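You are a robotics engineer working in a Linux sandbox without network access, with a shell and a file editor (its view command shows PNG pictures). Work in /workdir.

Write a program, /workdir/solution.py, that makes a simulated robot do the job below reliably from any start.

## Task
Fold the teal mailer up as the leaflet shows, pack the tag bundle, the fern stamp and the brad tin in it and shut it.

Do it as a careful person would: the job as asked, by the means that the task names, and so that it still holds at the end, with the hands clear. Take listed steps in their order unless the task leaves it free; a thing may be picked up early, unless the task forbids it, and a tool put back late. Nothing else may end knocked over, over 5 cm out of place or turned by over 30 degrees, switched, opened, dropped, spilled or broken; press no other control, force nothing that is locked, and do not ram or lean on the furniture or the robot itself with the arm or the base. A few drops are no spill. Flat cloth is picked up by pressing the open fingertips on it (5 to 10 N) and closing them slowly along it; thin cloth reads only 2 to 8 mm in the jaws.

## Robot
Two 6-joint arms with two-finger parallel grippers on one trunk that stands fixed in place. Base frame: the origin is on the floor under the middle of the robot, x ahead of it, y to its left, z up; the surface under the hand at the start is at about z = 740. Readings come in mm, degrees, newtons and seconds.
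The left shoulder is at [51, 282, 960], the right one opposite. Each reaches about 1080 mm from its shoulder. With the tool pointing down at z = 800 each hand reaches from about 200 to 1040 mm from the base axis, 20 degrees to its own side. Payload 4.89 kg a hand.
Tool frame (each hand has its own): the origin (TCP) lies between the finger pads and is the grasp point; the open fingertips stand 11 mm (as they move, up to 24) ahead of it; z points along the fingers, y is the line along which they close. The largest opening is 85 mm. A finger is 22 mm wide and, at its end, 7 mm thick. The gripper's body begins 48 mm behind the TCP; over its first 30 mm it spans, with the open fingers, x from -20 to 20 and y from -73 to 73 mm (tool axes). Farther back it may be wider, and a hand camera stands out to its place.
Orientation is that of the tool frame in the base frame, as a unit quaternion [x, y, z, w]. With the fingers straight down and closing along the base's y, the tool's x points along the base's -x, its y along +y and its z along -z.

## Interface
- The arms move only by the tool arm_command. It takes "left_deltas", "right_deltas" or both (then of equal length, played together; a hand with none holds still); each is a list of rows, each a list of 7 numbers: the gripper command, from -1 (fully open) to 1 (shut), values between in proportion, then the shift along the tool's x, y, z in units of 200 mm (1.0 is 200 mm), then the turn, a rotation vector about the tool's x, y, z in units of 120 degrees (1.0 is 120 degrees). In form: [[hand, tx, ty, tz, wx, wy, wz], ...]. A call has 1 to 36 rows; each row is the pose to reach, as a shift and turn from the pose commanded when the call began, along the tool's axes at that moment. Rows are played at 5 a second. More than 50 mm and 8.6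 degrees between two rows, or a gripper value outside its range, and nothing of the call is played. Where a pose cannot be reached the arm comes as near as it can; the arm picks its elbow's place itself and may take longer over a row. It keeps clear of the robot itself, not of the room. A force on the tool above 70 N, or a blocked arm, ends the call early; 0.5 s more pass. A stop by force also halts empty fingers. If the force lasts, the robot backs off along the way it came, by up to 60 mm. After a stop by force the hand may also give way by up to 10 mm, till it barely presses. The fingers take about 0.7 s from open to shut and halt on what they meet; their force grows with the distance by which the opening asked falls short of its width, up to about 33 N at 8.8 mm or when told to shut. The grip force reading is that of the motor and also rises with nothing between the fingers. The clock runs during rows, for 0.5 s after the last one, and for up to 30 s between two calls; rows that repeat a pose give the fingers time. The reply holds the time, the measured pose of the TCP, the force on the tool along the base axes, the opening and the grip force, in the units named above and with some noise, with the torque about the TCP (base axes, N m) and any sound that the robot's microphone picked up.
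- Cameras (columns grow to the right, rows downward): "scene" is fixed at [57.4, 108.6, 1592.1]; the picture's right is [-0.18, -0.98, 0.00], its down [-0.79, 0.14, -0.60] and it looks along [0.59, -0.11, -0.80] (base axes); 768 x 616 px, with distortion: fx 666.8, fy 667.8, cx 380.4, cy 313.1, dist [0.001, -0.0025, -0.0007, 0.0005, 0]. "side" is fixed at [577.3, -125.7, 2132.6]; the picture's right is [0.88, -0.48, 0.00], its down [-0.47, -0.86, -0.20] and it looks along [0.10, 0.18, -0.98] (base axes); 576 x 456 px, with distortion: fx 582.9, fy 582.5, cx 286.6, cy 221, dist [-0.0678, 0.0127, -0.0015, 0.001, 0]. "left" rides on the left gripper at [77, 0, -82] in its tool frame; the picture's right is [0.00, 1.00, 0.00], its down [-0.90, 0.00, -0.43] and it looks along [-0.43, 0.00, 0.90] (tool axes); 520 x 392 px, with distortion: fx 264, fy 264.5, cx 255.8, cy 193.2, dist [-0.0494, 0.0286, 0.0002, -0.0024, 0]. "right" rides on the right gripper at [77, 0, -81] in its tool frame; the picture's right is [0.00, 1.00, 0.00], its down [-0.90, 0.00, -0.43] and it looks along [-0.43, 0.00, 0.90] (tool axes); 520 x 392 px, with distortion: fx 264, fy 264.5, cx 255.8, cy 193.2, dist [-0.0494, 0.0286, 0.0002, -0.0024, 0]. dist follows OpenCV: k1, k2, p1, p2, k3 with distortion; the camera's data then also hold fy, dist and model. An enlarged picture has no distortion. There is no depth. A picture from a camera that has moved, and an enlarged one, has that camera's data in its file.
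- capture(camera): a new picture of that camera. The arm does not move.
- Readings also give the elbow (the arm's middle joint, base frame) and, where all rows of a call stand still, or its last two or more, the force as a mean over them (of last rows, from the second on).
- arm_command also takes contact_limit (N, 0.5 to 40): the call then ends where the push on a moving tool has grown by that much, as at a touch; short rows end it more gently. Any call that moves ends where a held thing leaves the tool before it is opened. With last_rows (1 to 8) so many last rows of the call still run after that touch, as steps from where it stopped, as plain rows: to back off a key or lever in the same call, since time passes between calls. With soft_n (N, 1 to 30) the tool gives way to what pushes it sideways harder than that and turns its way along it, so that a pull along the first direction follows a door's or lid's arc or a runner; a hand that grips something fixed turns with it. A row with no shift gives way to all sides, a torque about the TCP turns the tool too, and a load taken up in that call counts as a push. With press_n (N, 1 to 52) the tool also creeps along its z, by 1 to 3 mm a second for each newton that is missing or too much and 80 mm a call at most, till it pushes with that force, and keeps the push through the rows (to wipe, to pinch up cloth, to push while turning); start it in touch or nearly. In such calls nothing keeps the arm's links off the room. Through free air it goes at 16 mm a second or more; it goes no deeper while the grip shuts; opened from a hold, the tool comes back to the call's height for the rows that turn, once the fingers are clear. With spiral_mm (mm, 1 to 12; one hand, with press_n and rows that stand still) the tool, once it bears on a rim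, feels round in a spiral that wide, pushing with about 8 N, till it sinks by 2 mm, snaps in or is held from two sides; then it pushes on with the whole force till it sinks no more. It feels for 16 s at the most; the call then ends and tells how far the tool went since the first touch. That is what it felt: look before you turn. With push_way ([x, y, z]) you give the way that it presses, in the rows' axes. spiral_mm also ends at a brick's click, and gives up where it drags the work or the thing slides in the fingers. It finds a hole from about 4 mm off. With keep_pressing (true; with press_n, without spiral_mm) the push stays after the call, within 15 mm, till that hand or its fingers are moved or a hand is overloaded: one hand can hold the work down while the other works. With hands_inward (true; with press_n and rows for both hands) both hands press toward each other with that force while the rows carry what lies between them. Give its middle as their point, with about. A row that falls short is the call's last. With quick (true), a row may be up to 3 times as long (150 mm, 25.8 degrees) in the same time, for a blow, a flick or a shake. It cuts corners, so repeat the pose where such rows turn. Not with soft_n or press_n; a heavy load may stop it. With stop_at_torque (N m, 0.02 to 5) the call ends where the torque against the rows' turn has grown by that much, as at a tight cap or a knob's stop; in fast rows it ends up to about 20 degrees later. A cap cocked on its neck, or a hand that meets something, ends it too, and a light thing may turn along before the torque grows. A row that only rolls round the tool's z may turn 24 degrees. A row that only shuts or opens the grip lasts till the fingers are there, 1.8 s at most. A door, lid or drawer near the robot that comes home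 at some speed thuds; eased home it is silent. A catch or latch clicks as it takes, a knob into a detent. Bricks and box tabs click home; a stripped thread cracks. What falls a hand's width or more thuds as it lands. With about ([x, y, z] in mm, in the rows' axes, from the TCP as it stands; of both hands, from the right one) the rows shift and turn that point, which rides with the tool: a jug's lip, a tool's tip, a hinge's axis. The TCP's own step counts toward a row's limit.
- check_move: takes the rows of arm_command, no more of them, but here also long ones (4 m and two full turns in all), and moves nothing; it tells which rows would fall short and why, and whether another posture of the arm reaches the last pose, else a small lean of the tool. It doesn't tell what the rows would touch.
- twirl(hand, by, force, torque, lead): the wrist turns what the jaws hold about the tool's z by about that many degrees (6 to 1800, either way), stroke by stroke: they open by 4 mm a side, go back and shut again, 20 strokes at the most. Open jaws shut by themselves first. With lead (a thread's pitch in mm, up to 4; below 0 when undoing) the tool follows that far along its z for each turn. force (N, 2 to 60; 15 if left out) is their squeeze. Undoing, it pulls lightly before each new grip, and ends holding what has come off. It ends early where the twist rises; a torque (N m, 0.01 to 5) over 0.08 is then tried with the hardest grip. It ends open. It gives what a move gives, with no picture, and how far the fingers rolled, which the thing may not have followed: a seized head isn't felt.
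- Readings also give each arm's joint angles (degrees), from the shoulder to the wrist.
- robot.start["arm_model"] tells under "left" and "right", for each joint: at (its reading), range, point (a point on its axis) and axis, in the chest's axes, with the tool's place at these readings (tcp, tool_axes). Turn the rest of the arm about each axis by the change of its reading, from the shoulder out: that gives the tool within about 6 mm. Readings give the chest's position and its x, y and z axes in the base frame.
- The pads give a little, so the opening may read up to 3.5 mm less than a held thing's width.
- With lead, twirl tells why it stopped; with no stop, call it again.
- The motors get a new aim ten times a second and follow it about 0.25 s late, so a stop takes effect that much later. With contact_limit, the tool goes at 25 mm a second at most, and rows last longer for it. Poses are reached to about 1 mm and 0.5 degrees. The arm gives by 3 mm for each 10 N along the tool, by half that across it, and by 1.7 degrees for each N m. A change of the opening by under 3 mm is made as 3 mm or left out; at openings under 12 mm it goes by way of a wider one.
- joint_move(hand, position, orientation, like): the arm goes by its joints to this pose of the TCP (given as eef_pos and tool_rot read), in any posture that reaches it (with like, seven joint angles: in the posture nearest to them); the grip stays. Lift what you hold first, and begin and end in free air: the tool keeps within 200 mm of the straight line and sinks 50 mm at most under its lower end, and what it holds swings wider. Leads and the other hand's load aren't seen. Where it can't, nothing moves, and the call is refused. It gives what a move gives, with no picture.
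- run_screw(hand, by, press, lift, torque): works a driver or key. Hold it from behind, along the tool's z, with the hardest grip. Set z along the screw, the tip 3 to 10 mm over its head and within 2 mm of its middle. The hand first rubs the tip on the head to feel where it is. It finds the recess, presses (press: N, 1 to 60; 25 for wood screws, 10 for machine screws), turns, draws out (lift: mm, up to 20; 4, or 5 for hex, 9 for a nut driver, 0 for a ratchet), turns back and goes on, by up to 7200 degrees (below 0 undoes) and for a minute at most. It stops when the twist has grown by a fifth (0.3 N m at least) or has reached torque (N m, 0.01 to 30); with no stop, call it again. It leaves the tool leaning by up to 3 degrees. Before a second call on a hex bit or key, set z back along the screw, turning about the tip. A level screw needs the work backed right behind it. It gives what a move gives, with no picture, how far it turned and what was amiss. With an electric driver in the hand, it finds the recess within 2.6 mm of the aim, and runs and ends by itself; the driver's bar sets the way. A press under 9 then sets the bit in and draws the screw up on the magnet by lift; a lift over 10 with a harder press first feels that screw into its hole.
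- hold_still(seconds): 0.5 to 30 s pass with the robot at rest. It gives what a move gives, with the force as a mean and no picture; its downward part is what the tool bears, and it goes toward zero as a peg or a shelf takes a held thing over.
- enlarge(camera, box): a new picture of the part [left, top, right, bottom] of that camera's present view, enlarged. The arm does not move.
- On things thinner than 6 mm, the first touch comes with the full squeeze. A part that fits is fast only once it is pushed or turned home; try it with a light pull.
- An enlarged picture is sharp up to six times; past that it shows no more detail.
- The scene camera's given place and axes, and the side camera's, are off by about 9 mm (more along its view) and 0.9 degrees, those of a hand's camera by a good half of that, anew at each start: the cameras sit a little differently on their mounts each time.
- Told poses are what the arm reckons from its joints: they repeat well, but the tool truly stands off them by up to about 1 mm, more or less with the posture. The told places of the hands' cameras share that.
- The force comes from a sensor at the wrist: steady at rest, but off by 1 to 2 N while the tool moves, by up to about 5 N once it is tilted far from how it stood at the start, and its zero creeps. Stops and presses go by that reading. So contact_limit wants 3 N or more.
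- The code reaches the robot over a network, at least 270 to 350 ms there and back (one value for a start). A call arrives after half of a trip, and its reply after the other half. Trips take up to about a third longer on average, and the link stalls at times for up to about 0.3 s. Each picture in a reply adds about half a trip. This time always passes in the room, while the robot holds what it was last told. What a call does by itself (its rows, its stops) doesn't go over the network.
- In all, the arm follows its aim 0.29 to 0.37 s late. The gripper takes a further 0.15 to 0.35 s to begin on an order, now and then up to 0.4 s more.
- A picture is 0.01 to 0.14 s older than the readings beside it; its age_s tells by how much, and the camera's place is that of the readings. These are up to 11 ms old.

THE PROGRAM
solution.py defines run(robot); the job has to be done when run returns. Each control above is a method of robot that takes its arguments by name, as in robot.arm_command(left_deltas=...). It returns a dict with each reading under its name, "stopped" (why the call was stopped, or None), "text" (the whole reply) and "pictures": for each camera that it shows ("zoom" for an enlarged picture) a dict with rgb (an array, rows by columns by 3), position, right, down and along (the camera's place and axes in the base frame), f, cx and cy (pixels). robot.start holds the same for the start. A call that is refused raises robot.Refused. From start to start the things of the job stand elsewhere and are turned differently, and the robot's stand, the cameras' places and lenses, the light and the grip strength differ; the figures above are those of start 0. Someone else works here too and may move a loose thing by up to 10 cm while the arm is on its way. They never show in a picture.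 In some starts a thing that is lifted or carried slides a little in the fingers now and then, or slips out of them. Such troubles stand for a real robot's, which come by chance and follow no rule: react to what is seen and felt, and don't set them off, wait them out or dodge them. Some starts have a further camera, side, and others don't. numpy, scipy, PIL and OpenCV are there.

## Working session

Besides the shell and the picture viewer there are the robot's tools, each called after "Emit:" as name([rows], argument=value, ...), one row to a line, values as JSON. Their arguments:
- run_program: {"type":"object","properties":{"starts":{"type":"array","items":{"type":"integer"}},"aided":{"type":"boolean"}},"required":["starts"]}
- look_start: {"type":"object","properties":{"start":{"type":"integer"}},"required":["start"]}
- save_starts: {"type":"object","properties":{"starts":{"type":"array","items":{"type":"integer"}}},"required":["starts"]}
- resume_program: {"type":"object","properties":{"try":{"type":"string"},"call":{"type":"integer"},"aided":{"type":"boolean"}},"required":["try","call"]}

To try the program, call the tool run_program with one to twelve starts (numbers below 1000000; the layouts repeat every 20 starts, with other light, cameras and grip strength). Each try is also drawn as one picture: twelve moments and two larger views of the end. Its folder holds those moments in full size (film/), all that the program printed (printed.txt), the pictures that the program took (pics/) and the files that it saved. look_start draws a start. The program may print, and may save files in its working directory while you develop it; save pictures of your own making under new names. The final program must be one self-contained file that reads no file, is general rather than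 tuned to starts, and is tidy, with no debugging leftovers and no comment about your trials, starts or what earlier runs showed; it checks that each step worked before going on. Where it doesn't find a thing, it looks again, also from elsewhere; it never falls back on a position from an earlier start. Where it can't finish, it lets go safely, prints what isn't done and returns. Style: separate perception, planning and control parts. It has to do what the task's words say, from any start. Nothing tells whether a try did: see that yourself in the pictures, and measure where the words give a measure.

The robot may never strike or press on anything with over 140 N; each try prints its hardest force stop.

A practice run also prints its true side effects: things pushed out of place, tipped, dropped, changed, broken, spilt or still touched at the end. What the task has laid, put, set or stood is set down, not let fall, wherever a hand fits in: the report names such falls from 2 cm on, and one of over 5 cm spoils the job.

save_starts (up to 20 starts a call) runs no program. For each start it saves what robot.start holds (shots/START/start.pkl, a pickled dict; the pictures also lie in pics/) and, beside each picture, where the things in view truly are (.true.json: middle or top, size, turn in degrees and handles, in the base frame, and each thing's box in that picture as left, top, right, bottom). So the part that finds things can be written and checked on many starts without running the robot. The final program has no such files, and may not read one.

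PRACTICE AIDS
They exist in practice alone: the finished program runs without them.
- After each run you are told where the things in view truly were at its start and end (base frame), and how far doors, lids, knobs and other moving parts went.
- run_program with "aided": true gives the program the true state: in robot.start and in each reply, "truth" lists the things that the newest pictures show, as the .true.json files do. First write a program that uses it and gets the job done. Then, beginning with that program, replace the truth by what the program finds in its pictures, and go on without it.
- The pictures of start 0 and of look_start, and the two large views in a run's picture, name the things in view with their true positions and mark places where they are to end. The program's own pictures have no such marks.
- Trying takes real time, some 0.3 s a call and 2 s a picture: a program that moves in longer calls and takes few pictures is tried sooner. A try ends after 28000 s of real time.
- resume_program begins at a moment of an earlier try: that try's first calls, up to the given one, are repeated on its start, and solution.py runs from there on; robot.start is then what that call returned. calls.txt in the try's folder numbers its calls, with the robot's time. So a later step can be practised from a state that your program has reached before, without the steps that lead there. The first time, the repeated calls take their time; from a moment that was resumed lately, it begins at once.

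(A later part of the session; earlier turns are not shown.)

Emit:
run_program(starts=[21,22,23,24,25,26], aided=true)

```text
start 21: the program ran to its end; ended at 615 s after 166 calls; force stops 0; side effects: none; picture: runs/051_start21/film.png
truly, at the start (base frame, mm): teal mailer middle [518.0, 246.0, 741.0], turned -53.0 degrees; tag bundle middle [817.0, -96.0, 748.0], turned -90.0 degrees; teal mailer inside top [521.0, 249.0, 743.0], turned -53.0 degrees; fern stamp middle [571.0, -18.0, 748.0], turned -60.0 degrees; brad tin middle [664.0, -149.0, 748.0], turned -26.0 degrees; teal mailer lid middle [651.0, 349.0, 741.0], turned to -0.0 degrees (shut 90.0, open 0.0); teal mailer back wall middle [585.0, 298.0, 741.0], turned to -0.0 degrees (shut 90.0, open 0.0); teal mailer right lid wing middle [713.0, 268.0, 741.0], turned to 0.0 degrees (shut 90.0, open 0.0); teal mailer tuck flap middle [714.0, 397.0, 741.0], turned to -0.0 degrees (shut 90.0, open 0.0); teal mailer right back ear middle [649.0, 212.0, 741.0], turned to 0.0 degrees (shut 90.0, open 0.0); teal mailer left lid wing middle [589.0, 429.0, 741.0], turned to 0.0 degrees (shut 90.0, open 0.0); teal mailer left back ear middle [518.0, 382.0, 741.0], turned to 0.0 degrees (shut 90.0, open 0.0); teal mailer right inner wall middle [636.0, 92.0, 741.0], turned to -0.0 degrees (shut 90.0, open 0.0); teal mailer right front ear middle [517.0, 110.0, 741.0], turned to -0.0 degrees (shut 90.0, open 0.0); teal mailer right wall top middle [614.0, 120.0, 741.0], turned to -0.0 degrees (shut 90.0, open 0.0); teal mailer right outer wall middle [592.0, 149.0, 741.0], turned to -0.0 degrees (shut 90.0, open 0.0)
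truly, at the end (base frame, mm): teal mailer middle [518.0, 246.0, 741.0], turned -53.0 degrees; tag bundle middle [819.0, -95.0, 748.0], turned -90.0 degrees; teal mailer inside top [521.0, 249.0, 743.0], turned -53.0 degrees; fern stamp middle [571.0, -20.0, 748.0], turned -60.0 degrees; brad tin middle [667.0, -149.0, 748.0], turned -25.0 degrees; teal mailer left outer wall middle [443.0, 343.0, 741.0], turned to -0.0 degrees (shut 90.0, open 0.0); teal mailer left wall top middle [421.0, 372.0, 741.0], turned to -0.0 degrees (shut 90.0, open 0.0); teal mailer right outer wall middle [592.0, 149.0, 741.0], turned to -0.0 degrees (shut 90.0, open 0.0); teal mailer right wall top middle [614.0, 120.0, 741.0], turned to -0.0 degrees (shut 90.0, open 0.0); teal mailer left back ear middle [518.0, 382.0, 741.0], turned to 0.0 degrees (shut 90.0, open 0.0); teal mailer right back ear middle [649.0, 212.0, 741.0], turned to 0.0 degrees (shut 90.0, open 0.0); teal mailer left inner wall middle [399.0, 401.0, 741.0], turned to -0.0 degrees (shut 90.0, open 0.0); teal mailer right inner wall middle [636.0, 92.0, 741.0], turned to -0.0 degrees (shut 90.0, open 0.0); teal mailer left front ear middle [386.0, 281.0, 741.0], turned to -0.0 degrees (shut 90.0, open 0.0); teal mailer right front ear middle [517.0, 110.0, 741.0], turned to -0.0 degrees (shut 90.0, open 0.0); teal mailer left lid wing middle [589.0, 429.0, 741.0], turned to 0.0 degrees (shut 90.0, open 0.0)
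truly, parts that move: teal mailer lid turns from 90 (shut) to 0 (open) degrees: -0 at the start, -0 to -0 on the way, -0 at the end; teal mailer back wall turns from 90 (shut) to 0 (open) degrees: -0 at the start, -0 to -0 on the way, -0 at the end; teal mailer right lid wing turns from 90 (shut) to 0 (open) degrees: 0 at the start, 0 to 0 on the way, 0 at the end; teal mailer tuck flap turns from 90 (shut) to 0 (open) degrees: -0 at the start, -0 to -0 on the way, -0 at the end; teal mailer right back ear turns from 90 (shut) to 0 (open) degrees: 0 at the start, 0 to 0 on the way, 0 at the end; teal mailer left lid wing turns from 90 (shut) to 0 (open) degrees: 0 at the start, 0 to 0 on the way, 0 at the end; teal mailer left back ear turns from 90 (shut) to 0 (open) degrees: 0 at the start, 0 to 0 on the way, 0 at the end; teal mailer right inner wall turns from 90 (shut) to 0 (open) degrees: -0 at the start, -0 to -0 on the way, -0 at the end

start 22: the program ran to its end; ended at 589 s after 163 calls; force stops 0; side effects: none; picture: runs/051_start22/film.png
truly, at the start (base frame, mm): teal mailer middle [543.0, 150.0, 741.0], turned -21.0 degrees; tag bundle middle [816.0, -104.0, 748.0], turned 56.0 degrees; teal mailer inside top [545.0, 154.0, 743.0], turned -21.0 degrees; fern stamp middle [905.0, 7.0, 748.0], turned 88.0 degrees; brad tin middle [859.0, -204.0, 748.0], turned 42.0 degrees; teal mailer right lid wing middle [698.0, 271.0, 741.0], turned to 0.0 degrees (shut 90.0, open 0.0); teal mailer lid middle [603.0, 307.0, 741.0], turned to -0.0 degrees (shut 90.0, open 0.0); teal mailer right back ear middle [673.0, 190.0, 741.0], turned to 0.0 degrees (shut 90.0, open 0.0); teal mailer back wall middle [573.0, 230.0, 741.0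], turned to -0.0 degrees (shut 90.0, open 0.0); teal mailer tuck flap middle [631.0, 382.0, 741.0], turned to -0.0 degrees (shut 90.0, open 0.0); teal mailer right outer wall middle [657.0, 107.0, 741.0], turned to -0.0 degrees (shut 90.0, open 0.0); teal mailer left lid wing middle [508.0, 343.0, 741.0], turned to 0.0 degrees (shut 90.0, open 0.0); teal mailer right wall top middle [692.0, 93.0, 741.0], turned to -0.0 degrees (shut 90.0, open 0.0); teal mailer left back ear middle [472.0, 266.0, 741.0], turned to 0.0 degrees (shut 90.0, open 0.0); teal mailer right inner wall middle [725.0, 81.0, 741.0], turned to -0.0 degrees (shut 90.0, open 0.0); teal mailer right front ear middle [614.0, 34.0, 741.0], turned to -0.0 degrees (shut 90.0, open 0.0)
truly, at the end (base frame, mm): teal mailer middle [543.0, 150.0, 741.0], turned -21.0 degrees; tag bundle middle [815.0, -103.0, 748.0], turned 55.0 degrees; teal mailer inside top [545.0, 154.0, 743.0], turned -21.0 degrees; fern stamp middle [905.0, 9.0, 748.0], turned 86.0 degrees; brad tin middle [859.0, -202.0, 748.0], turned 42.0 degrees; teal mailer right outer wall middle [657.0, 107.0, 741.0], turned to -0.0 degrees (shut 90.0, open 0.0); teal mailer left outer wall middle [429.0, 193.0, 741.0], turned to -0.0 degrees (shut 90.0, open 0.0); teal mailer left wall top middle [395.0, 206.0, 741.0], turned to -0.0 degrees (shut 90.0, open 0.0); teal mailer right front ear middle [614.0, 34.0, 741.0], turned to -0.0 degrees (shut 90.0, open 0.0); teal mailer right wall top middle [692.0, 93.0, 741.0], turned to -0.0 degrees (shut 90.0, open 0.0); teal mailer left back ear middle [472.0, 266.0, 741.0], turned to 0.0 degrees (shut 90.0, open 0.0); teal mailer left inner wall middle [361.0, 219.0, 741.0], turned to -0.0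 degrees (shut 90.0, open 0.0); teal mailer right inner wall middle [725.0, 81.0, 741.0], turned to -0.0 degrees (shut 90.0, open 0.0); teal mailer right back ear middle [673.0, 190.0, 741.0], turned to 0.0 degrees (shut 90.0, open 0.0); teal mailer left front ear middle [413.0, 110.0, 741.0], turned to -0.0 degrees (shut 90.0, open 0.0); teal mailer front wall middle [513.0, 71.0, 741.0], turned to 0.0 degrees (shut 90.0, open 0.0)
truly, parts that move: teal mailer right lid wing turns from 90 (shut) to 0 (open) degrees: 0 at the start, 0 to 0 on the way, 0 at the end; teal mailer lid turns from 90 (shut) to 0 (open) degrees: -0 at the start, -0 to -0 on the way, -0 at the end; teal mailer right back ear turns from 90 (shut) to 0 (open) degrees: 0 at the start, 0 to 0 on the way, 0 at the end; teal mailer back wall turns from 90 (shut) to 0 (open) degrees: -0 at the start, -0 to -0 on the way, -0 at the end; teal mailer tuck flap turns from 90 (shut) to 0 (open) degrees: -0 at the start, -0 to -0 on the way, -0 at the end; teal mailer right outer wall turns from 90 (shut) to 0 (open) degrees: -0 at the start, -0 to -0 on the way, -0 at the end; teal mailer left lid wing turns from 90 (shut) to 0 (open) degrees: 0 at the start, 0 to 0 on the way, 0 at the end; teal mailer right wall top turns from 90 (shut) to 0 (open) degrees: -0 at the start, -0 to -0 on the way, -0 at the end

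start 23: the program ran to its end; ended at 638 s after 166 calls; force stops 0; side effects: none; picture: runs/051_start23/film.png
truly, at the start (base frame, mm): teal mailer middle [648.0, 160.0, 741.0], turned -68.0 degrees; tag bundle middle [610.0, -126.0, 748.0], turned -115.0 degrees; teal mailer inside top [651.0, 161.0, 743.0], turned -68.0 degrees; fern stamp middle [606.0, -30.0, 748.0], turned 63.0 degrees; brad tin middle [699.0, -194.0, 748.0], turned -16.0 degrees; teal mailer left outer wall middle [602.0, 273.0, 741.0], turned to -0.0 degrees (shut 90.0, open 0.0); teal mailer left front ear middle [530.0, 228.0, 741.0], turned to -0.0 degrees (shut 90.0, open 0.0); teal mailer left wall top middle [589.0, 307.0, 741.0], turned to -0.0 degrees (shut 90.0, open 0.0); teal mailer front wall middle [569.0, 128.0, 741.0], turned to 0.0 degrees (shut 90.0, open 0.0); teal mailer left back ear middle [685.0, 290.0, 741.0], turned to 0.0 degrees (shut 90.0, open 0.0); teal mailer left inner wall middle [575.0, 340.0, 741.0], turned to -0.0 degrees (shut 90.0, open 0.0); teal mailer back wall middle [727.0, 191.0, 741.0], turned to -0.0 degrees (shut 90.0, open 0.0); teal mailer right front ear middle [610.0, 29.0, 741.0], turned to -0.0 degrees (shut 90.0, open 0.0); teal mailer right outer wall middle [693.0, 46.0, 741.0], turned to -0.0 degrees (shut 90.0, open 0.0); teal mailer left lid wing middle [766.0, 316.0, 741.0], turned to 0.0 degrees (shut 90.0, open 0.0); teal mailer lid middle [804.0, 222.0, 741.0], turned to -0.0 degrees (shut 90.0, open 0.0)
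truly, at the end (base frame, mm): teal mailer middle [647.0, 159.0, 742.0], turned -68.0 degrees; tag bundle middle [609.0, -123.0, 748.0], turned -115.0 degrees; teal mailer inside top [651.0, 160.0, 743.0], turned -68.0 degrees; fern stamp middle [607.0, -31.0, 748.0], turned 67.0 degrees; brad tin middle [701.0, -193.0, 748.0], turned -16.0 degrees; teal mailer right outer wall middle [693.0, 45.0, 742.0], turned to -0.0 degrees (shut 90.0, open 0.0); teal mailer right wall top middle [706.0, 11.0, 742.0], turned to 0.0 degrees (shut 90.0, open 0.0); teal mailer left outer wall middle [602.0, 272.0, 742.0], turned to -0.0 degrees (shut 90.0, open 0.0); teal mailer left wall top middle [588.0, 306.0, 742.0], turned to 0.0 degrees (shut 90.0, open 0.0); teal mailer right back ear middle [765.0, 90.0, 742.0], turned to -0.0 degrees (shut 90.0, open 0.0); teal mailer left back ear middle [685.0, 290.0, 742.0], turned to 0.0 degrees (shut 90.0, open 0.0); teal mailer right inner wall middle [720.0, -22.0, 742.0], turned to 0.0 degrees (shut 90.0, open 0.0); teal mailer left inner wall middle [575.0, 339.0, 742.0], turned to 0.0 degrees (shut 90.0, open 0.0); teal mailer right front ear middle [610.0, 28.0, 742.0], turned to -0.0 degrees (shut 90.0, open 0.0); teal mailer left front ear middle [530.0, 227.0, 742.0], turned to -0.0 degrees (shut 90.0, open 0.0); mailer leaflet middle [882.0, -145.0, 873.0], turned -100.0 degrees
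truly, parts that move: teal mailer left outer wall turns from 90 (shut) to 0 (open) degrees: -0 at the start, -0 to -0 on the way, -0 at the end; teal mailer left front ear turns from 90 (shut) to 0 (open) degrees: -0 at the start, -0 to -0 on the way, -0 at the end; teal mailer left wall top turns from 90 (shut) to 0 (open) degrees: -0 at the start, -0 to -0 on the way, 0 at the end; teal mailer front wall turns from 90 (shut) to 0 (open) degrees: 0 at the start, -0.1 to 0 on the way, -0.1 at the end; teal mailer left back ear turns from 90 (shut) to 0 (open) degrees: 0 at the start, 0 to 0 on the way, 0 at the end; teal mailer left inner wall turns from 90 (shut) to 0 (open) degrees: -0 at the start, -0 to -0 on the way, 0 at the end; teal mailer back wall turns from 90 (shut) to 0 (open) degrees: -0 at the start, -0 to -0 on the way, 0 at the end; teal mailer right front ear turns from 90 (shut) to 0 (open) degrees: -0 at the start, -0 to -0 on the way, -0 at the end

start 24: the program ran to its end; ended at 686 s after 169 calls; force stops 0; side effects: none; picture: runs/051_start24/film.png
truly, at the start (base frame, mm): teal mailer middle [337.0, -216.0, 741.0], turned -63.0 degrees; tag bundle middle [404.0, -516.0, 748.0], turned -95.0 degrees; teal mailer inside top [340.0, -215.0, 743.0], turned -63.0 degrees; fern stamp middle [359.0, -612.0, 748.0], turned -32.0 degrees; brad tin middle [308.0, -544.0, 748.0], turned -75.0 degrees; teal mailer left lid wing middle [441.0, -50.0, 741.0], turned to 0.0 degrees (shut 90.0, open 0.0); teal mailer lid middle [487.0, -141.0, 741.0], turned to -0.0 degrees (shut 90.0, open 0.0); teal mailer tuck flap middle [558.0, -105.0, 741.0], turned to -0.0 degrees (shut 90.0, open 0.0); teal mailer left back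 ear middle [363.0, -83.0, 741.0], turned to 0.0 degrees (shut 90.0, open 0.0); teal mailer back wall middle [413.0, -178.0, 741.0], turned to -0.0 degrees (shut 90.0, open 0.0); notched top rail middle [245.0, -970.0, 752.0], turned 0.0 degrees; yellow fence card middle [373.0, -970.0, 803.0], turned -90.0 degrees; teal mailer right lid wing middle [532.0, -232.0, 741.0], turned to 0.0 degrees (shut 90.0, open 0.0); notched top rail middle [300.0, -970.0, 752.0], turned 0.0 degrees; blue sky card middle [409.0, -970.0, 803.0], turned -90.0 degrees; teal mailer left outer wall middle [282.0, -107.0, 741.0], turned to -0.0 degrees (shut 90.0, open 0.0)
truly, at the end (base frame, mm): teal mailer middle [337.0, -216.0, 741.0], turned -63.0 degrees; tag bundle middle [405.0, -516.0, 748.0], turned -95.0 degrees; teal mailer inside top [340.0, -215.0, 743.0], turned -63.0 degrees; fern stamp middle [287.0, -613.0, 748.0], turned -35.0 degrees; brad tin middle [310.0, -542.0, 748.0], turned -75.0 degrees; teal mailer right outer wall middle [391.0, -326.0, 741.0], turned to -0.0 degrees (shut 90.0, open 0.0); teal mailer right wall top middle [408.0, -358.0, 741.0], turned to -0.0 degrees (shut 90.0, open 0.0); teal mailer left outer wall middle [282.0, -107.0, 741.0], turned to -0.0 degrees (shut 90.0, open 0.0); teal mailer left wall top middle [266.0, -74.0, 741.0], turned to -0.0 degrees (shut 90.0, open 0.0); teal mailer right back ear middle [459.0, -275.0, 741.0], turned to 0.0 degrees (shut 90.0, open 0.0); teal mailer left back ear middle [363.0, -83.0, 741.0], turned to 0.0 degrees (shut 90.0, open 0.0); teal mailer right inner wall middle [424.0, -391.0, 741.0], turned to -0.0 degrees (shut 90.0, open 0.0); teal mailer left inner wall middle [249.0, -42.0, 741.0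], turned to -0.0 degrees (shut 90.0, open 0.0); teal mailer right front ear middle [310.0, -350.0, 741.0], turned to -0.0 degrees (shut 90.0, open 0.0); teal mailer left front ear middle [214.0, -158.0, 741.0], turned to -0.0 degrees (shut 90.0, open 0.0); teal mailer right lid wing middle [532.0, -232.0, 741.0], turned to 0.0 degrees (shut 90.0, open 0.0)
truly, parts that move: teal mailer left lid wing turns from 90 (shut) to 0 (open) degrees: 0 at the start, 0 to 0 on the way, 0 at the end; teal mailer lid turns from 90 (shut) to 0 (open) degrees: -0 at the start, -0 to -0 on the way, -0 at the end; teal mailer tuck flap turns from 90 (shut) to 0 (open) degrees: -0 at the start, -0 to -0 on the way, -0 at the end; teal mailer left back ear turns from 90 (shut) to 0 (open) degrees: 0 at the start, 0 to 0 on the way, 0 at the end; teal mailer back wall turns from 90 (shut) to 0 (open) degrees: -0 at the start, -0 to -0 on the way, -0 at the end; teal mailer right lid wing turns from 90 (shut) to 0 (open) degrees: 0 at the start, 0 to 0 on the way, 0 at the end; teal mailer left outer wall turns from 90 (shut) to 0 (open) degrees: -0 at the start, -0 to -0 on the way, -0 at the end; door turns from 0 (shut) to 100 (open) degrees: 0 at the start, 0 to 0 on the way, 0 at the end

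start 25: the program ran to its end; ended at 616 s after 169 calls; force stops 0; side effects: none; picture: runs/051_start25/film.png
truly, at the start (base frame, mm): teal mailer middle [534.0, 199.0, 741.0], turned -8.0 degrees; tag bundle middle [749.0, -34.0, 748.0], turned 69.0 degrees; teal mailer inside top [534.0, 203.0, 743.0], turned -8.0 degrees; fern stamp middle [690.0, 57.0, 748.0], turned -24.0 degrees; brad tin middle [854.0, -153.0, 748.0], turned -26.0 degrees; teal mailer right lid wing middle [659.0, 351.0, 741.0], turned to 0.0 degrees (shut 90.0, open 0.0); teal mailer tuck flap middle [570.0, 445.0, 741.0], turned to -0.0 degrees (shut 90.0, open 0.0); teal mailer lid middle [558.0, 366.0, 741.0], turned to -0.0 degrees (shut 90.0, open 0.0); teal mailer right back ear middle [652.0, 267.0, 741.0], turned to 0.0 degrees (shut 90.0, open 0.0); teal mailer back wall middle [546.0, 284.0, 741.0], turned to -0.0 degrees (shut 90.0, open 0.0); teal mailer left lid wing middle [458.0, 380.0, 741.0], turned to 0.0 degrees (shut 90.0, open 0.0); mailer leaflet middle [960.0, 32.0, 873.0], turned -42.0 degrees; teal mailer right outer wall middle [655.0, 182.0, 741.0], turned to -0.0 degrees (shut 90.0, open 0.0); teal mailer right wall top middle [691.0, 176.0, 741.0], turned to -0.0 degrees (shut 90.0, open 0.0); teal mailer right front ear middle [628.0, 101.0, 741.0], turned to -0.0 degrees (shut 90.0, open 0.0); teal mailer right inner wall middle [727.0, 171.0, 741.0], turned to -0.0 degrees (shut 90.0, open 0.0)
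truly, at the end (base frame, mm): teal mailer middle [534.0, 199.0, 741.0], turned -8.0 degrees; tag bundle middle [747.0, -34.0, 748.0], turned 68.0 degrees; teal mailer inside top [534.0, 203.0, 743.0], turned -8.0 degrees; fern stamp middle [690.0, 58.0, 748.0], turned -29.0 degrees; brad tin middle [851.0, -151.0, 748.0], turned -18.0 degrees; teal mailer left outer wall middle [413.0, 217.0, 741.0], turned to -0.0 degrees (shut 90.0, open 0.0); teal mailer right outer wall middle [655.0, 182.0, 741.0], turned to -0.0 degrees (shut 90.0, open 0.0); teal mailer left wall top middle [377.0, 222.0, 741.0], turned to -0.0 degrees (shut 90.0, open 0.0); teal mailer right front ear middle [628.0, 101.0, 741.0], turned to -0.0 degrees (shut 90.0, open 0.0); teal mailer right wall top middle [691.0, 176.0, 741.0], turned to -0.0 degrees (shut 90.0, open 0.0); teal mailer left back ear middle [439.0, 298.0, 741.0], turned to 0.0 degrees (shut 90.0, open 0.0); teal mailer left inner wall middle [341.0, 228.0, 741.0], turned to -0.0 degrees (shut 90.0, open 0.0); teal mailer right inner wall middle [727.0, 171.0, 741.0], turned to -0.0 degrees (shut 90.0, open 0.0); teal mailer right back ear middle [652.0, 267.0, 741.0], turned to 0.0 degrees (shut 90.0, open 0.0); teal mailer left front ear middle [415.0, 132.0, 741.0], turned to -0.0 degrees (shut 90.0, open 0.0); teal mailer front wall middle [522.0, 116.0, 741.0], turned to 0.0 degrees (shut 90.0, open 0.0)
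truly, parts that move: teal mailer right lid wing turns from 90 (shut) to 0 (open) degrees: 0 at the start, 0 to 0 on the way, 0 at the end; teal mailer tuck flap turns from 90 (shut) to 0 (open) degrees: -0 at the start, -0 to -0 on the way, -0 at the end; teal mailer lid turns from 90 (shut) to 0 (open) degrees: -0 at the start, -0 to -0 on the way, -0 at the end; teal mailer right back ear turns from 90 (shut) to 0 (open) degrees: 0 at the start, 0 to 0 on the way, 0 at the end; teal mailer back wall turns from 90 (shut) to 0 (open) degrees: -0 at the start, -0 to -0 on the way, -0 at the end; teal mailer left lid wing turns from 90 (shut) to 0 (open) degrees: 0 at the start, 0 to 0 on the way, 0 at the end; teal mailer right outer wall turns from 90 (shut) to 0 (open) degrees: -0 at the start, -0 to -0 on the way, -0 at the end; teal mailer right wall top turns from 90 (shut) to 0 (open) degrees: -0 at the start, -0 to -0 on the way, -0 at the end

start 26: the program ran to its end; ended at 542 s after 150 calls; force stops 0; side effects: none; picture: runs/051_start26/film.png
truly, at the start (base frame, mm): teal mailer middle [490.0, 84.0, 741.0], turned -64.0 degrees; tag bundle middle [918.0, -214.0, 748.0], turned -37.0 degrees; teal mailer inside top [494.0, 85.0, 743.0], turned -64.0 degrees; fern stamp middle [774.0, -119.0, 748.0], turned -18.0 degrees; brad tin middle [704.0, -171.0, 748.0], turned -141.0 degrees; teal mailer tuck flap middle [714.0, 191.0, 741.0], turned to -0.0 degrees (shut 90.0, open 0.0); teal mailer left lid wing middle [597.0, 248.0, 741.0], turned to 0.0 degrees (shut 90.0, open 0.0); teal mailer lid middle [642.0, 157.0, 741.0], turned to -0.0 degrees (shut 90.0, open 0.0); teal mailer left back ear middle [519.0, 217.0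, 741.0], turned to 0.0 degrees (shut 90.0, open 0.0); teal mailer back wall middle [567.0, 121.0, 741.0], turned to -0.0 degrees (shut 90.0, open 0.0); teal mailer right lid wing middle [686.0, 65.0, 741.0], turned to 0.0 degrees (shut 90.0, open 0.0); teal mailer left outer wall middle [437.0, 193.0, 741.0], turned to -0.0 degrees (shut 90.0, open 0.0); teal mailer right back ear middle [612.0, 23.0, 741.0], turned to 0.0 degrees (shut 90.0, open 0.0); teal mailer left wall top middle [421.0, 227.0, 741.0], turned to -0.0 degrees (shut 90.0, open 0.0); teal mailer left inner wall middle [406.0, 259.0, 741.0], turned to -0.0 degrees (shut 90.0, open 0.0); teal mailer right inner wall middle [575.0, -92.0, 741.0], turned to -0.0 degrees (shut 90.0, open 0.0)
truly, at the end (base frame, mm): teal mailer middle [490.0, 84.0, 741.0], turned -64.0 degrees; tag bundle middle [918.0, -216.0, 748.0], turned -37.0 degrees; teal mailer inside top [494.0, 85.0, 743.0], turned -64.0 degrees; fern stamp middle [774.0, -119.0, 748.0], turned -18.0 degrees; brad tin middle [704.0, -170.0, 748.0], turned -142.0 degrees; teal mailer left outer wall middle [437.0, 193.0, 741.0], turned to -0.0 degrees (shut 90.0, open 0.0); teal mailer left wall top middle [421.0, 227.0, 741.0], turned to -0.0 degrees (shut 90.0, open 0.0); teal mailer right outer wall middle [543.0, -26.0, 741.0], turned to -0.0 degrees (shut 90.0, open 0.0); teal mailer right wall top middle [560.0, -59.0, 741.0], turned to -0.0 degrees (shut 90.0, open 0.0); teal mailer left back ear middle [519.0, 217.0, 741.0], turned to 0.0 degrees (shut 90.0, open 0.0); teal mailer right back ear middle [612.0, 23.0, 741.0], turned to 0.0 degrees (shut 90.0, open 0.0); teal mailer left inner wall middle [406.0, 259.0, 741.0], turned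 to -0.0 degrees (shut 90.0, open 0.0); teal mailer right inner wall middle [575.0, -92.0, 741.0], turned to -0.0 degrees (shut 90.0, open 0.0); teal mailer left front ear middle [368.0, 144.0, 741.0], turned to -0.0 degrees (shut 90.0, open 0.0); teal mailer right front ear middle [462.0, -50.0, 741.0], turned to -0.0 degrees (shut 90.0, open 0.0); teal mailer right lid wing middle [686.0, 65.0, 741.0], turned to 0.0 degrees (shut 90.0, open 0.0)
truly, parts that move: teal mailer tuck flap turns from 90 (shut) to 0 (open) degrees: -0 at the start, -0 to -0 on the way, -0 at the end; teal mailer left lid wing turns from 90 (shut) to 0 (open) degrees: 0 at the start, 0 to 0 on the way, 0 at the end; teal mailer lid turns from 90 (shut) to 0 (open) degrees: -0 at the start, -0 to -0 on the way, -0 at the end; teal mailer left back ear turns from 90 (shut) to 0 (open) degrees: 0 at the start, 0 to 0 on the way, 0 at the end; teal mailer back wall turns from 90 (shut) to 0 (open) degrees: -0 at the start, -0 to -0 on the way, -0 at the end; teal mailer right lid wing turns from 90 (shut) to 0 (open) degrees: 0 at the start, 0 to 0 on the way, 0 at the end; teal mailer left outer wall turns from 90 (shut) to 0 (open) degrees: -0 at the start, -0 to -0 on the way, -0 at the end; teal mailer right back ear turns from 90 (shut) to 0 (open) degrees: 0 at the start, 0 to 0 on the way, 0 at the end
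```

```bash
cd /workdir; for r in $(ls -d runs/* | tail -6); do echo $r; grep -v mounts $r/log.txt | awk '/gripped/{g=$0; next} /lifted|over|waited|lowered/{if (NR%1==0) printf "%s|", substr($0,4,44); next} /back/{print ""; next} {print}' | cut -c1-230; done
```

```text
runs/051_start21
survey #21 t=92 err [-0.2  0.4] -0.1 
tag bundle right 30
  seen [ 0.7 -1.3] 0 [817.0, -96.0, 748.0] 0
lifted 30 [ 0.4 -0.3 18.7] 0 43.9 838.0|over 32 [ 0.1  0.3 19.4] 0 43.9 841.0|waited 33 [ 0.1  0.2 19.5] 0 43.9 841.0|lowered 34 [-0.1 -0.2 18.7] 0 43.9 769.0|   #37 STOP stopped in row 19 (right hand): the force on the tool chang

fern stamp right 30
  seen [ 1.7 -0.3] -180 [571.0, -18.0, 748.0] 0
lifted 54 [ 0.5  0.4 20.1] 0 46.0 838.0|over 56 [ 0.8  0.1 19.2] 0 46.0 842.0|waited 57 [ 0.8  0.1 19.2] 0 46.0 842.0|lowered 58 [ 0.5  0.1 19.8] 0 46.0 769.0|   #61 STOP stopped in row 19 (right hand): the force on the tool chang

brad tin right 30
  seen [2.2 0.7] -19 [664.0, -149.0, 748.0] 0
lifted 78 [ 1.9  0.1 18.1] 0 44.5 837.0|over 80 [ 2.1  0.1 17.9] 0 44.5 841.0|waited 81 [ 2.1  0.1 17.8] 0 44.5 841.0|lowered 82 [ 1.3  0.2 18.2] 0 44.5 768.0|   #85 STOP stopped in row 19 (right hand): the force on the tool chang

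tag bundle right 30
  seen [ 0.7 -0.8] -1 [818.0, -96.0, 748.0] 0
lifted 102 [ 0.7  0.  19.2] 0 43.9 838.0|over 104 [ 0.3 -0.2 19.8] 0 43.9 839.0|waited 105 [ 0.3 -0.2 19.7] 0 43.9 839.0|lowered 106 [ 0.1  0.3 19.3] 0 43.9 769.0|   #109 STOP stopped in row 19 (right hand): the force on the tool 

fern stamp right 30
  seen [1.2 0.2] 179 [571.0, -19.0, 748.0] 0
lifted 126 [ 0.7 -0.1 19.3] 0 46.3 838.0|over 128 [ 1.5  0.1 20. ] 0 46.3 843.0|waited 129 [ 1.4  0.1 19.9] 0 46.0 843.0|lowered 130 [ 1.   0.5 20. ] 0 46.0 768.0|   #133 STOP stopped in row 19 (right hand): the force on the tool 

brad tin right 30
  seen [1.7 1.7] -20 [666.0, -149.0, 748.0] 0
lifted 150 [ 1.6  0.8 17.4] 0 43.9 838.0|over 152 [ 1.2 -0.1 17.2] 1 43.9 842.0|waited 153 [ 1.3  0.1 17.3] 1 43.9 842.0|lowered 154 [ 2.1 -0.  18.2] 1 43.9 768.0|   #157 STOP stopped in row 19 (right hand): the force on the tool 

end #166 t=613 err [-0.   0.2] -0.0 
runs/051_start22
survey #19 t=76 err [-0.3 -0.5] 0.3 
tag bundle right 25
  seen [-1.3 -0.4] -1 [816.0, -104.0, 748.0] 0
lifted 27 [-1.2 -0.7 18.7] 0 44.1 838.0|over 29 [-1.1 -0.5 19. ] 0 44.1 842.0|waited 30 [-1.2 -0.4 19. ] 0 44.1 842.0|lowered 31 [-1.4 -0.8 19.4] 0 44.1 769.0|   #34 STOP stopped in row 19 (right hand): the force on the tool chang

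fern stamp right 20
  seen [-0.8  1.1] 0 [905.0, 7.0, 748.0] 0
lifted 51 [-0.9  0.  20.5] 0 46.0 838.0|over 53 [-1.  -0.9 20.8] 1 46.0 839.0|waited 54 [-1.  -0.6 20.9] 1 46.0 839.0|lowered 55 [-0.3 -0.6 20. ] 1 46.0 770.0|   #58 STOP stopped in row 19 (right hand): the force on the tool chang

brad tin right 30
  seen [-0.8  2.1] -87 [859.0, -204.0, 748.0] 0
lifted 75 [ 1.6 -0.3 17.3] 0 43.7 838.0|over 77 [ 0.7 -0.7 17.3] 1 43.7 840.0|waited 78 [ 0.6 -0.8 17.3] 1 43.7 840.0|lowered 79 [ 0.4 -0.  17.2] 0 43.7 769.0|   #82 STOP stopped in row 19 (right hand): the force on the tool chang

tag bundle right 25
  seen [-1.3 -0.4] 0 [816.0, -103.0, 748.0] 0
lifted 99 [-1.4 -0.6 19.1] 0 44.1 838.0|over 101 [-1.1  0.1 19.1] 1 44.1 840.0|waited 102 [-1.2  0.2 19. ] 1 44.1 840.0|lowered 103 [-0.8 -0.  19.7] 0 44.1 768.0|   #106 STOP stopped in row 19 (right hand): the force on the tool c

fern stamp right 19
  seen [0.7 1.6] 178 [905.0, 8.0, 748.0] 0
lifted 123 [ 0.4 -0.3 20.1] 0 46.0 838.0|over 125 [ 0.8 -1.1 19.5] 0 46.0 840.0|waited 126 [ 0.8 -0.8 19.6] 0 46.0 840.0|lowered 127 [ 1.  -0.9 20.2] 0 46.0 769.0|   #130 STOP stopped in row 19 (right hand): the force on the tool 

brad tin right 30
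  seen [-1.3  1.6] -87 [859.0, -202.0, 748.0] 0
lifted 147 [ 1.6 -0.7 17.7] 0 43.7 838.0|over 149 [ 1.5 -0.3 17.2] 0 43.7 840.0|waited 150 [ 1.6 -0.3 17.1] 0 43.7 840.0|lowered 151 [ 0.7 -0.7 17. ] 0 43.7 769.0|   #154 STOP stopped in row 19 (right hand): the force on the tool 

end #163 t=586 err [-0.2 -0.5] 0.3 
runs/051_start23
survey #21 t=94 err [-0.6  0. ] -0.0 
tag bundle right 25
  seen [-0.8  1.9] 0 [610.0, -126.0, 748.0] 0
lifted 30 [-1.1  0.2 18.8] 0 44.0 838.0|over 32 [-1.6 -0.5 19.2] 0 44.0 841.0|waited 33 [-1.6 -0.6 19.2] 0 44.0 841.0|lowered 34 [-0.9 -0.5 19.1] 0 44.0 769.0|   #37 STOP stopped in row 19 (right hand): the force on the tool chang

fern stamp right 16
  seen [-0.8  0.4] 179 [606.0, -30.0, 748.0] 0
lifted 54 [ 1.8  0.  28.5] 7 45.9 829.0|over 56 [ 2.2 -0.5 29.5] 7 45.9 832.0|waited 57 [ 1.9 -0.2 28.7] 7 45.9 833.0|lowered 58 [ 2.3 -0.1 28.6] 8 45.9 761.0|   #61 STOP stopped in row 19 (right hand): the force on the tool chang

brad tin right 30
  seen [ 0.2 -0.1] -74 [699.0, -194.0, 748.0] 0
lifted 78 [-0.3  0.3 16.7] 0 44.0 838.0|over 80 [-0.9  0.2 17. ] 0 44.0 841.0|waited 81 [-0.5 -0.4 17. ] 0 44.0 841.0|lowered 82 [-1.2  0.3 17.4] 0 44.0 769.0|   #85 STOP stopped in row 19 (right hand): the force on the tool chang

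tag bundle right 25
  seen [-0.8  2.4] 0 [609.0, -125.0, 748.0] 0
lifted 102 [-1.5 -0.5 18.6] 0 44.0 838.0|over 104 [-1.   0.1 19.6] 0 44.0 840.0|waited 105 [-1.1  0.2 19.8] 0 44.0 840.0|lowered 106 [-0.4 -0.  18.9] 0 44.0 769.0|   #109 STOP stopped in row 19 (right hand): the force on the tool 

fern stamp right 15
  seen [0.2 0.4] -175 [606.0, -30.0, 748.0] 0
lifted 126 [-1.7 -0.6 21.2] 0 45.9 837.0|over 128 [-1.8 -0.5 20.6] 0 45.9 842.0|waited 129 [-1.7 -0.3 20.6] 0 45.9 842.0|lowered 130 [-1.8  0.4 21.2] 0 45.9 769.0|   #133 STOP stopped in row 19 (right hand): the force on the tool 

brad tin right 30
  seen [ 0.2 -0.1] -74 [700.0, -194.0, 748.0] 0
lifted 150 [-0.7 -0.2 16.9] 0 44.0 838.0|over 152 [-0.7 -0.2 16.8] 0 44.0 842.0|waited 153 [-0.6  0.1 17. ] 0 44.0 842.0|lowered 154 [-0.5  0.5 17.5] 0 44.0 769.0|   #157 STOP stopped in row 19 (right hand): the force on the tool 

end #166 t=636 err [-0.6  0.5] 0.1 
runs/051_start24
survey #21 t=91 err [ 0.9 -0.6] -0.3 
tag bundle right 18
  seen [1.2 1.8] 0 [404.0, -516.0, 748.0] 0
lifted 29 [-2.8  0.1 18.3] 0 43.9 838.0|over 31 [-1.5 -0.2 19. ] 0 43.9 840.0|waited 32 [-1.5 -0.1 19. ] 0 43.9 840.0|lowered 33 [-2.4  0.2 18.9] 0 43.9 770.0|   #36 STOP stopped in row 19 (right hand): the force on the tool chang

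fern stamp right 13
  seen [-1.3 -0.7] 4 [359.0, -612.0, 748.0] 0
  TROUBLE the fingers missed the fern stamp
   {'name': 'fern stamp', 'centre': [288.0, -614.0, 748.0], 'size': [46.0, 32.0, 17.0], 'yaw': -35.0, 'tilt': 0, 'foot_top_z': [740.0, 757.0]}
brad tin right 18
  seen [ 0.2 -0.7] -15 [308.0, -544.0, 748.0] 0
lifted 75 [ 1.4 -0.3 16.7] 0 43.9 838.0|over 77 [ 1.3  0.1 16.7] 0 43.9 841.0|waited 78 [ 1.3  0.2 16.7] 0 43.9 841.0|lowered 79 [ 1.2  0.5 17.2] 0 43.9 769.0|   #82 STOP stopped in row 19 (right hand): the force on the tool chang

tag bundle right 18
  seen [-0.3  1.3] 1 [405.0, -515.0, 748.0] 0
lifted 99 [-2.3  0.2 19.9] 0 43.9 838.0|over 101 [-1.5 -0.3 19.7] 0 43.9 840.0|waited 102 [-1.5 -0.2 19.8] 0 43.9 840.0|lowered 103 [-1.2 -0.2 19.4] 0 43.9 769.0|   #106 STOP stopped in row 19 (right hand): the force on the tool c

fern stamp right 13
  seen [-2.3 -1.2] -180 [288.0, -614.0, 748.0] 0
lifted 124 [-2.5  0.1 21.4] 0 46.1 838.0|over 126 [-2.  -0.1 20.4] 0 46.1 841.0|waited 127 [-2.  -0.  20.4] 0 46.1 841.0|   #128 right hand out of reach, approached as far as the arm can: row 12 (row 12: the arm would meet the rob
      gap 135.3 40 25 [41.8, -10.9, 0.0, 117.9, 132.3, 80.6, 160.3] [12.8, 8.4, 0.0, 159.0, 188.7, 85.0, -12.8]
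lowered 128 [-1.7 -0.4 21.3] 0 46.1 791.0|   #131 STOP stopped in row 19 (right hand): the force on the tool changed by as much as was asked; the commanded pose now 

brad tin right 18
  seen [0.7 0.3] -15 [309.0, -543.0, 748.0] 0
lifted 151 [ 0.2  0.  17. ] 0 43.9 838.0|over 153 [ 0.2  0.3 18.1] 0 43.9 839.0|waited 154 [ 0.1  0.4 18. ] 0 43.9 839.0|lowered 155 [ 0.3 -0.3 17.9] 0 43.9 768.0|   #158 STOP stopped in row 19 (right hand): the force on the tool 

end #169 t=683 err [ 1.  -0.7] -0.3 
runs/051_start25
survey #21 t=89 err [0.5 0.8] -0.3 
tag bundle right 30
  seen [-0.1 -0.9] 0 [749.0, -34.0, 748.0] 0
lifted 29 [-1.3  0.5 19.9] 0 44.0 837.0|over 31 [-1.1 -0.3 20.1] 0 44.0 841.0|waited 32 [-1.2 -0.2 20.1] 0 44.0 841.0|lowered 33 [-0.9  0.4 20.1] 0 44.0 768.0|   #36 STOP stopped in row 19 (right hand): the force on the tool chang

fern stamp right 16
  seen [-0.1  0.1] 178 [690.0, 57.0, 748.0] 0
lifted 54 [-1.3  0.3 19.6] 0 46.0 839.0|over 56 [-0.7 -0.5 18.9] 0 46.0 842.0|waited 57 [-0.8 -0.2 19. ] 0 46.0 842.0|lowered 58 [-0.9 -0.4 18.6] 0 46.0 771.0|   #61 STOP stopped in row 19 (right hand): the force on the tool chang

brad tin right 30
  seen [-0.1  1.1] -19 [854.0, -153.0, 748.0] 0
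lifted 79 [ 1.5 -0.2 17.6] 0 44.0 838.0|over 81 [ 1.  -0.  17.3] 1 44.0 840.0|waited 82 [ 0.9  0.2 17. ] 1 44.0 840.0|lowered 83 [ 1.6  0.4 17.5] 1 44.0 768.0|   #86 STOP stopped in row 19 (right hand): the force on the tool chang

tag bundle right 30
  seen [-1.1  0.6] -1 [749.0, -34.0, 748.0] 0
lifted 103 [ 0.2 -0.5 18.3] 0 44.0 838.0|over 105 [-0.4  0.3 18.3] 0 44.0 841.0|waited 106 [-0.5  0.5 18.2] 0 44.0 841.0|lowered 107 [-0.3 -0.2 18. ] 0 44.0 770.0|   #110 STOP stopped in row 19 (right hand): the force on the tool 

fern stamp right 16
  seen [-0.1  1.1] -3 [690.0, 57.0, 748.0] 0
lifted 128 [-0.1 -0.  19.7] 1 46.0 838.0|over 130 [ 0.4  0.3 19.9] 1 46.0 843.0|waited 131 [ 0.2  0.4 19.9] 1 46.0 843.0|lowered 132 [ 2.  -0.3 23.3] 1 46.0 766.0|   #135 STOP stopped in row 19 (right hand): the force on the tool 

brad tin right 30
  seen [-0.1  0.1] -26 [852.0, -151.0, 748.0] 0
lifted 153 [ 0.8  0.  17.8] 0 43.6 837.0|over 155 [ 0.4 -0.4 17.5] 0 43.6 841.0|waited 156 [ 0.3 -0.3 17.4] 0 43.6 841.0|lowered 157 [ 0.2 -0.4 18.2] 0 43.6 768.0|   #160 STOP stopped in row 18 (right hand): the force on the tool 

end #169 t=614 err [0.5 0.7] -0.3 
runs/051_start26
survey #21 t=91 err [0.3 0.4] 0.1 
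tag bundle right 30
  seen [-1.2 -0.1] 0 [918.0, -214.0, 748.0] 0
lifted 30 [-1.6  1.  19.7] 0 44.2 838.0|over 32 [-1.1  0.1 23.7] 2 44.2 836.0|waited 33 [-0.9  0.2 23.6] 2 44.2 836.0|lowered 34 [-0.3  0.9 23.7] 1 44.2 764.0|   #37 STOP stopped in row 19 (right hand): the force on the tool chang

fern stamp right 29
  seen None None [774.0, -119.0, 748.0] 0
  TROUBLE moved
   {'name': 'fern stamp', 'centre': [774.0, -119.0, 748.0], 'size': [46.0, 32.0, 17.0], 'yaw': -18.0, 'tilt': 0, 'foot_top_z': [740.0, 757.0]}
brad tin right 30
  seen [ 0.8 -0.1] 96 [704.0, -171.0, 748.0] 0
lifted 70 [ 0.   0.7 17.3] 0 44.2 838.0|over 72 [-0.   0.3 18.1] 1 44.2 841.0|waited 73 [ 0.1  0.4 18. ] 1 44.2 841.0|lowered 74 [ 1.   0.2 18.2] 1 44.2 768.0|   #77 STOP stopped in row 19 (right hand): the force on the tool chang

tag bundle right 30
  seen [-2.2 -0.6] 0 [918.0, -214.0, 748.0] 0
lifted 94 [-2.1  0.1 20.3] 0 44.2 837.0|over 96 [-1.5 -0.6 19.7] 1 44.2 842.0|waited 97 [-1.8 -0.2 19.6] 1 44.2 842.0|lowered 98 [-1.9 -0.1 20.2] 1 44.2 768.0|   #101 STOP stopped in row 19 (right hand): the force on the tool chan

fern stamp right 28
  seen None None [774.0, -119.0, 748.0] 0
  TROUBLE moved
   {'name': 'fern stamp', 'centre': [774.0, -119.0, 748.0], 'size': [46.0, 32.0, 17.0], 'yaw': -18.0, 'tilt': 0, 'foot_top_z': [740.0, 757.0]}
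brad tin right 30
  seen [ 0.3 -0.1] 96 [704.0, -171.0, 748.0] 0
lifted 134 [-0.7  0.3 18.4] 0 44.2 837.0|over 136 [-1.2 -0.3 18.4] 0 44.2 840.0|waited 137 [-1.1 -0.1 18.4] 0 44.2 840.0|lowered 138 [-0.9  0.7 18.5] 1 44.2 768.0|   #141 STOP stopped in row 19 (right hand): the force on the tool 

end #150 t=540 err [0.3 0.3] 0.1 
```

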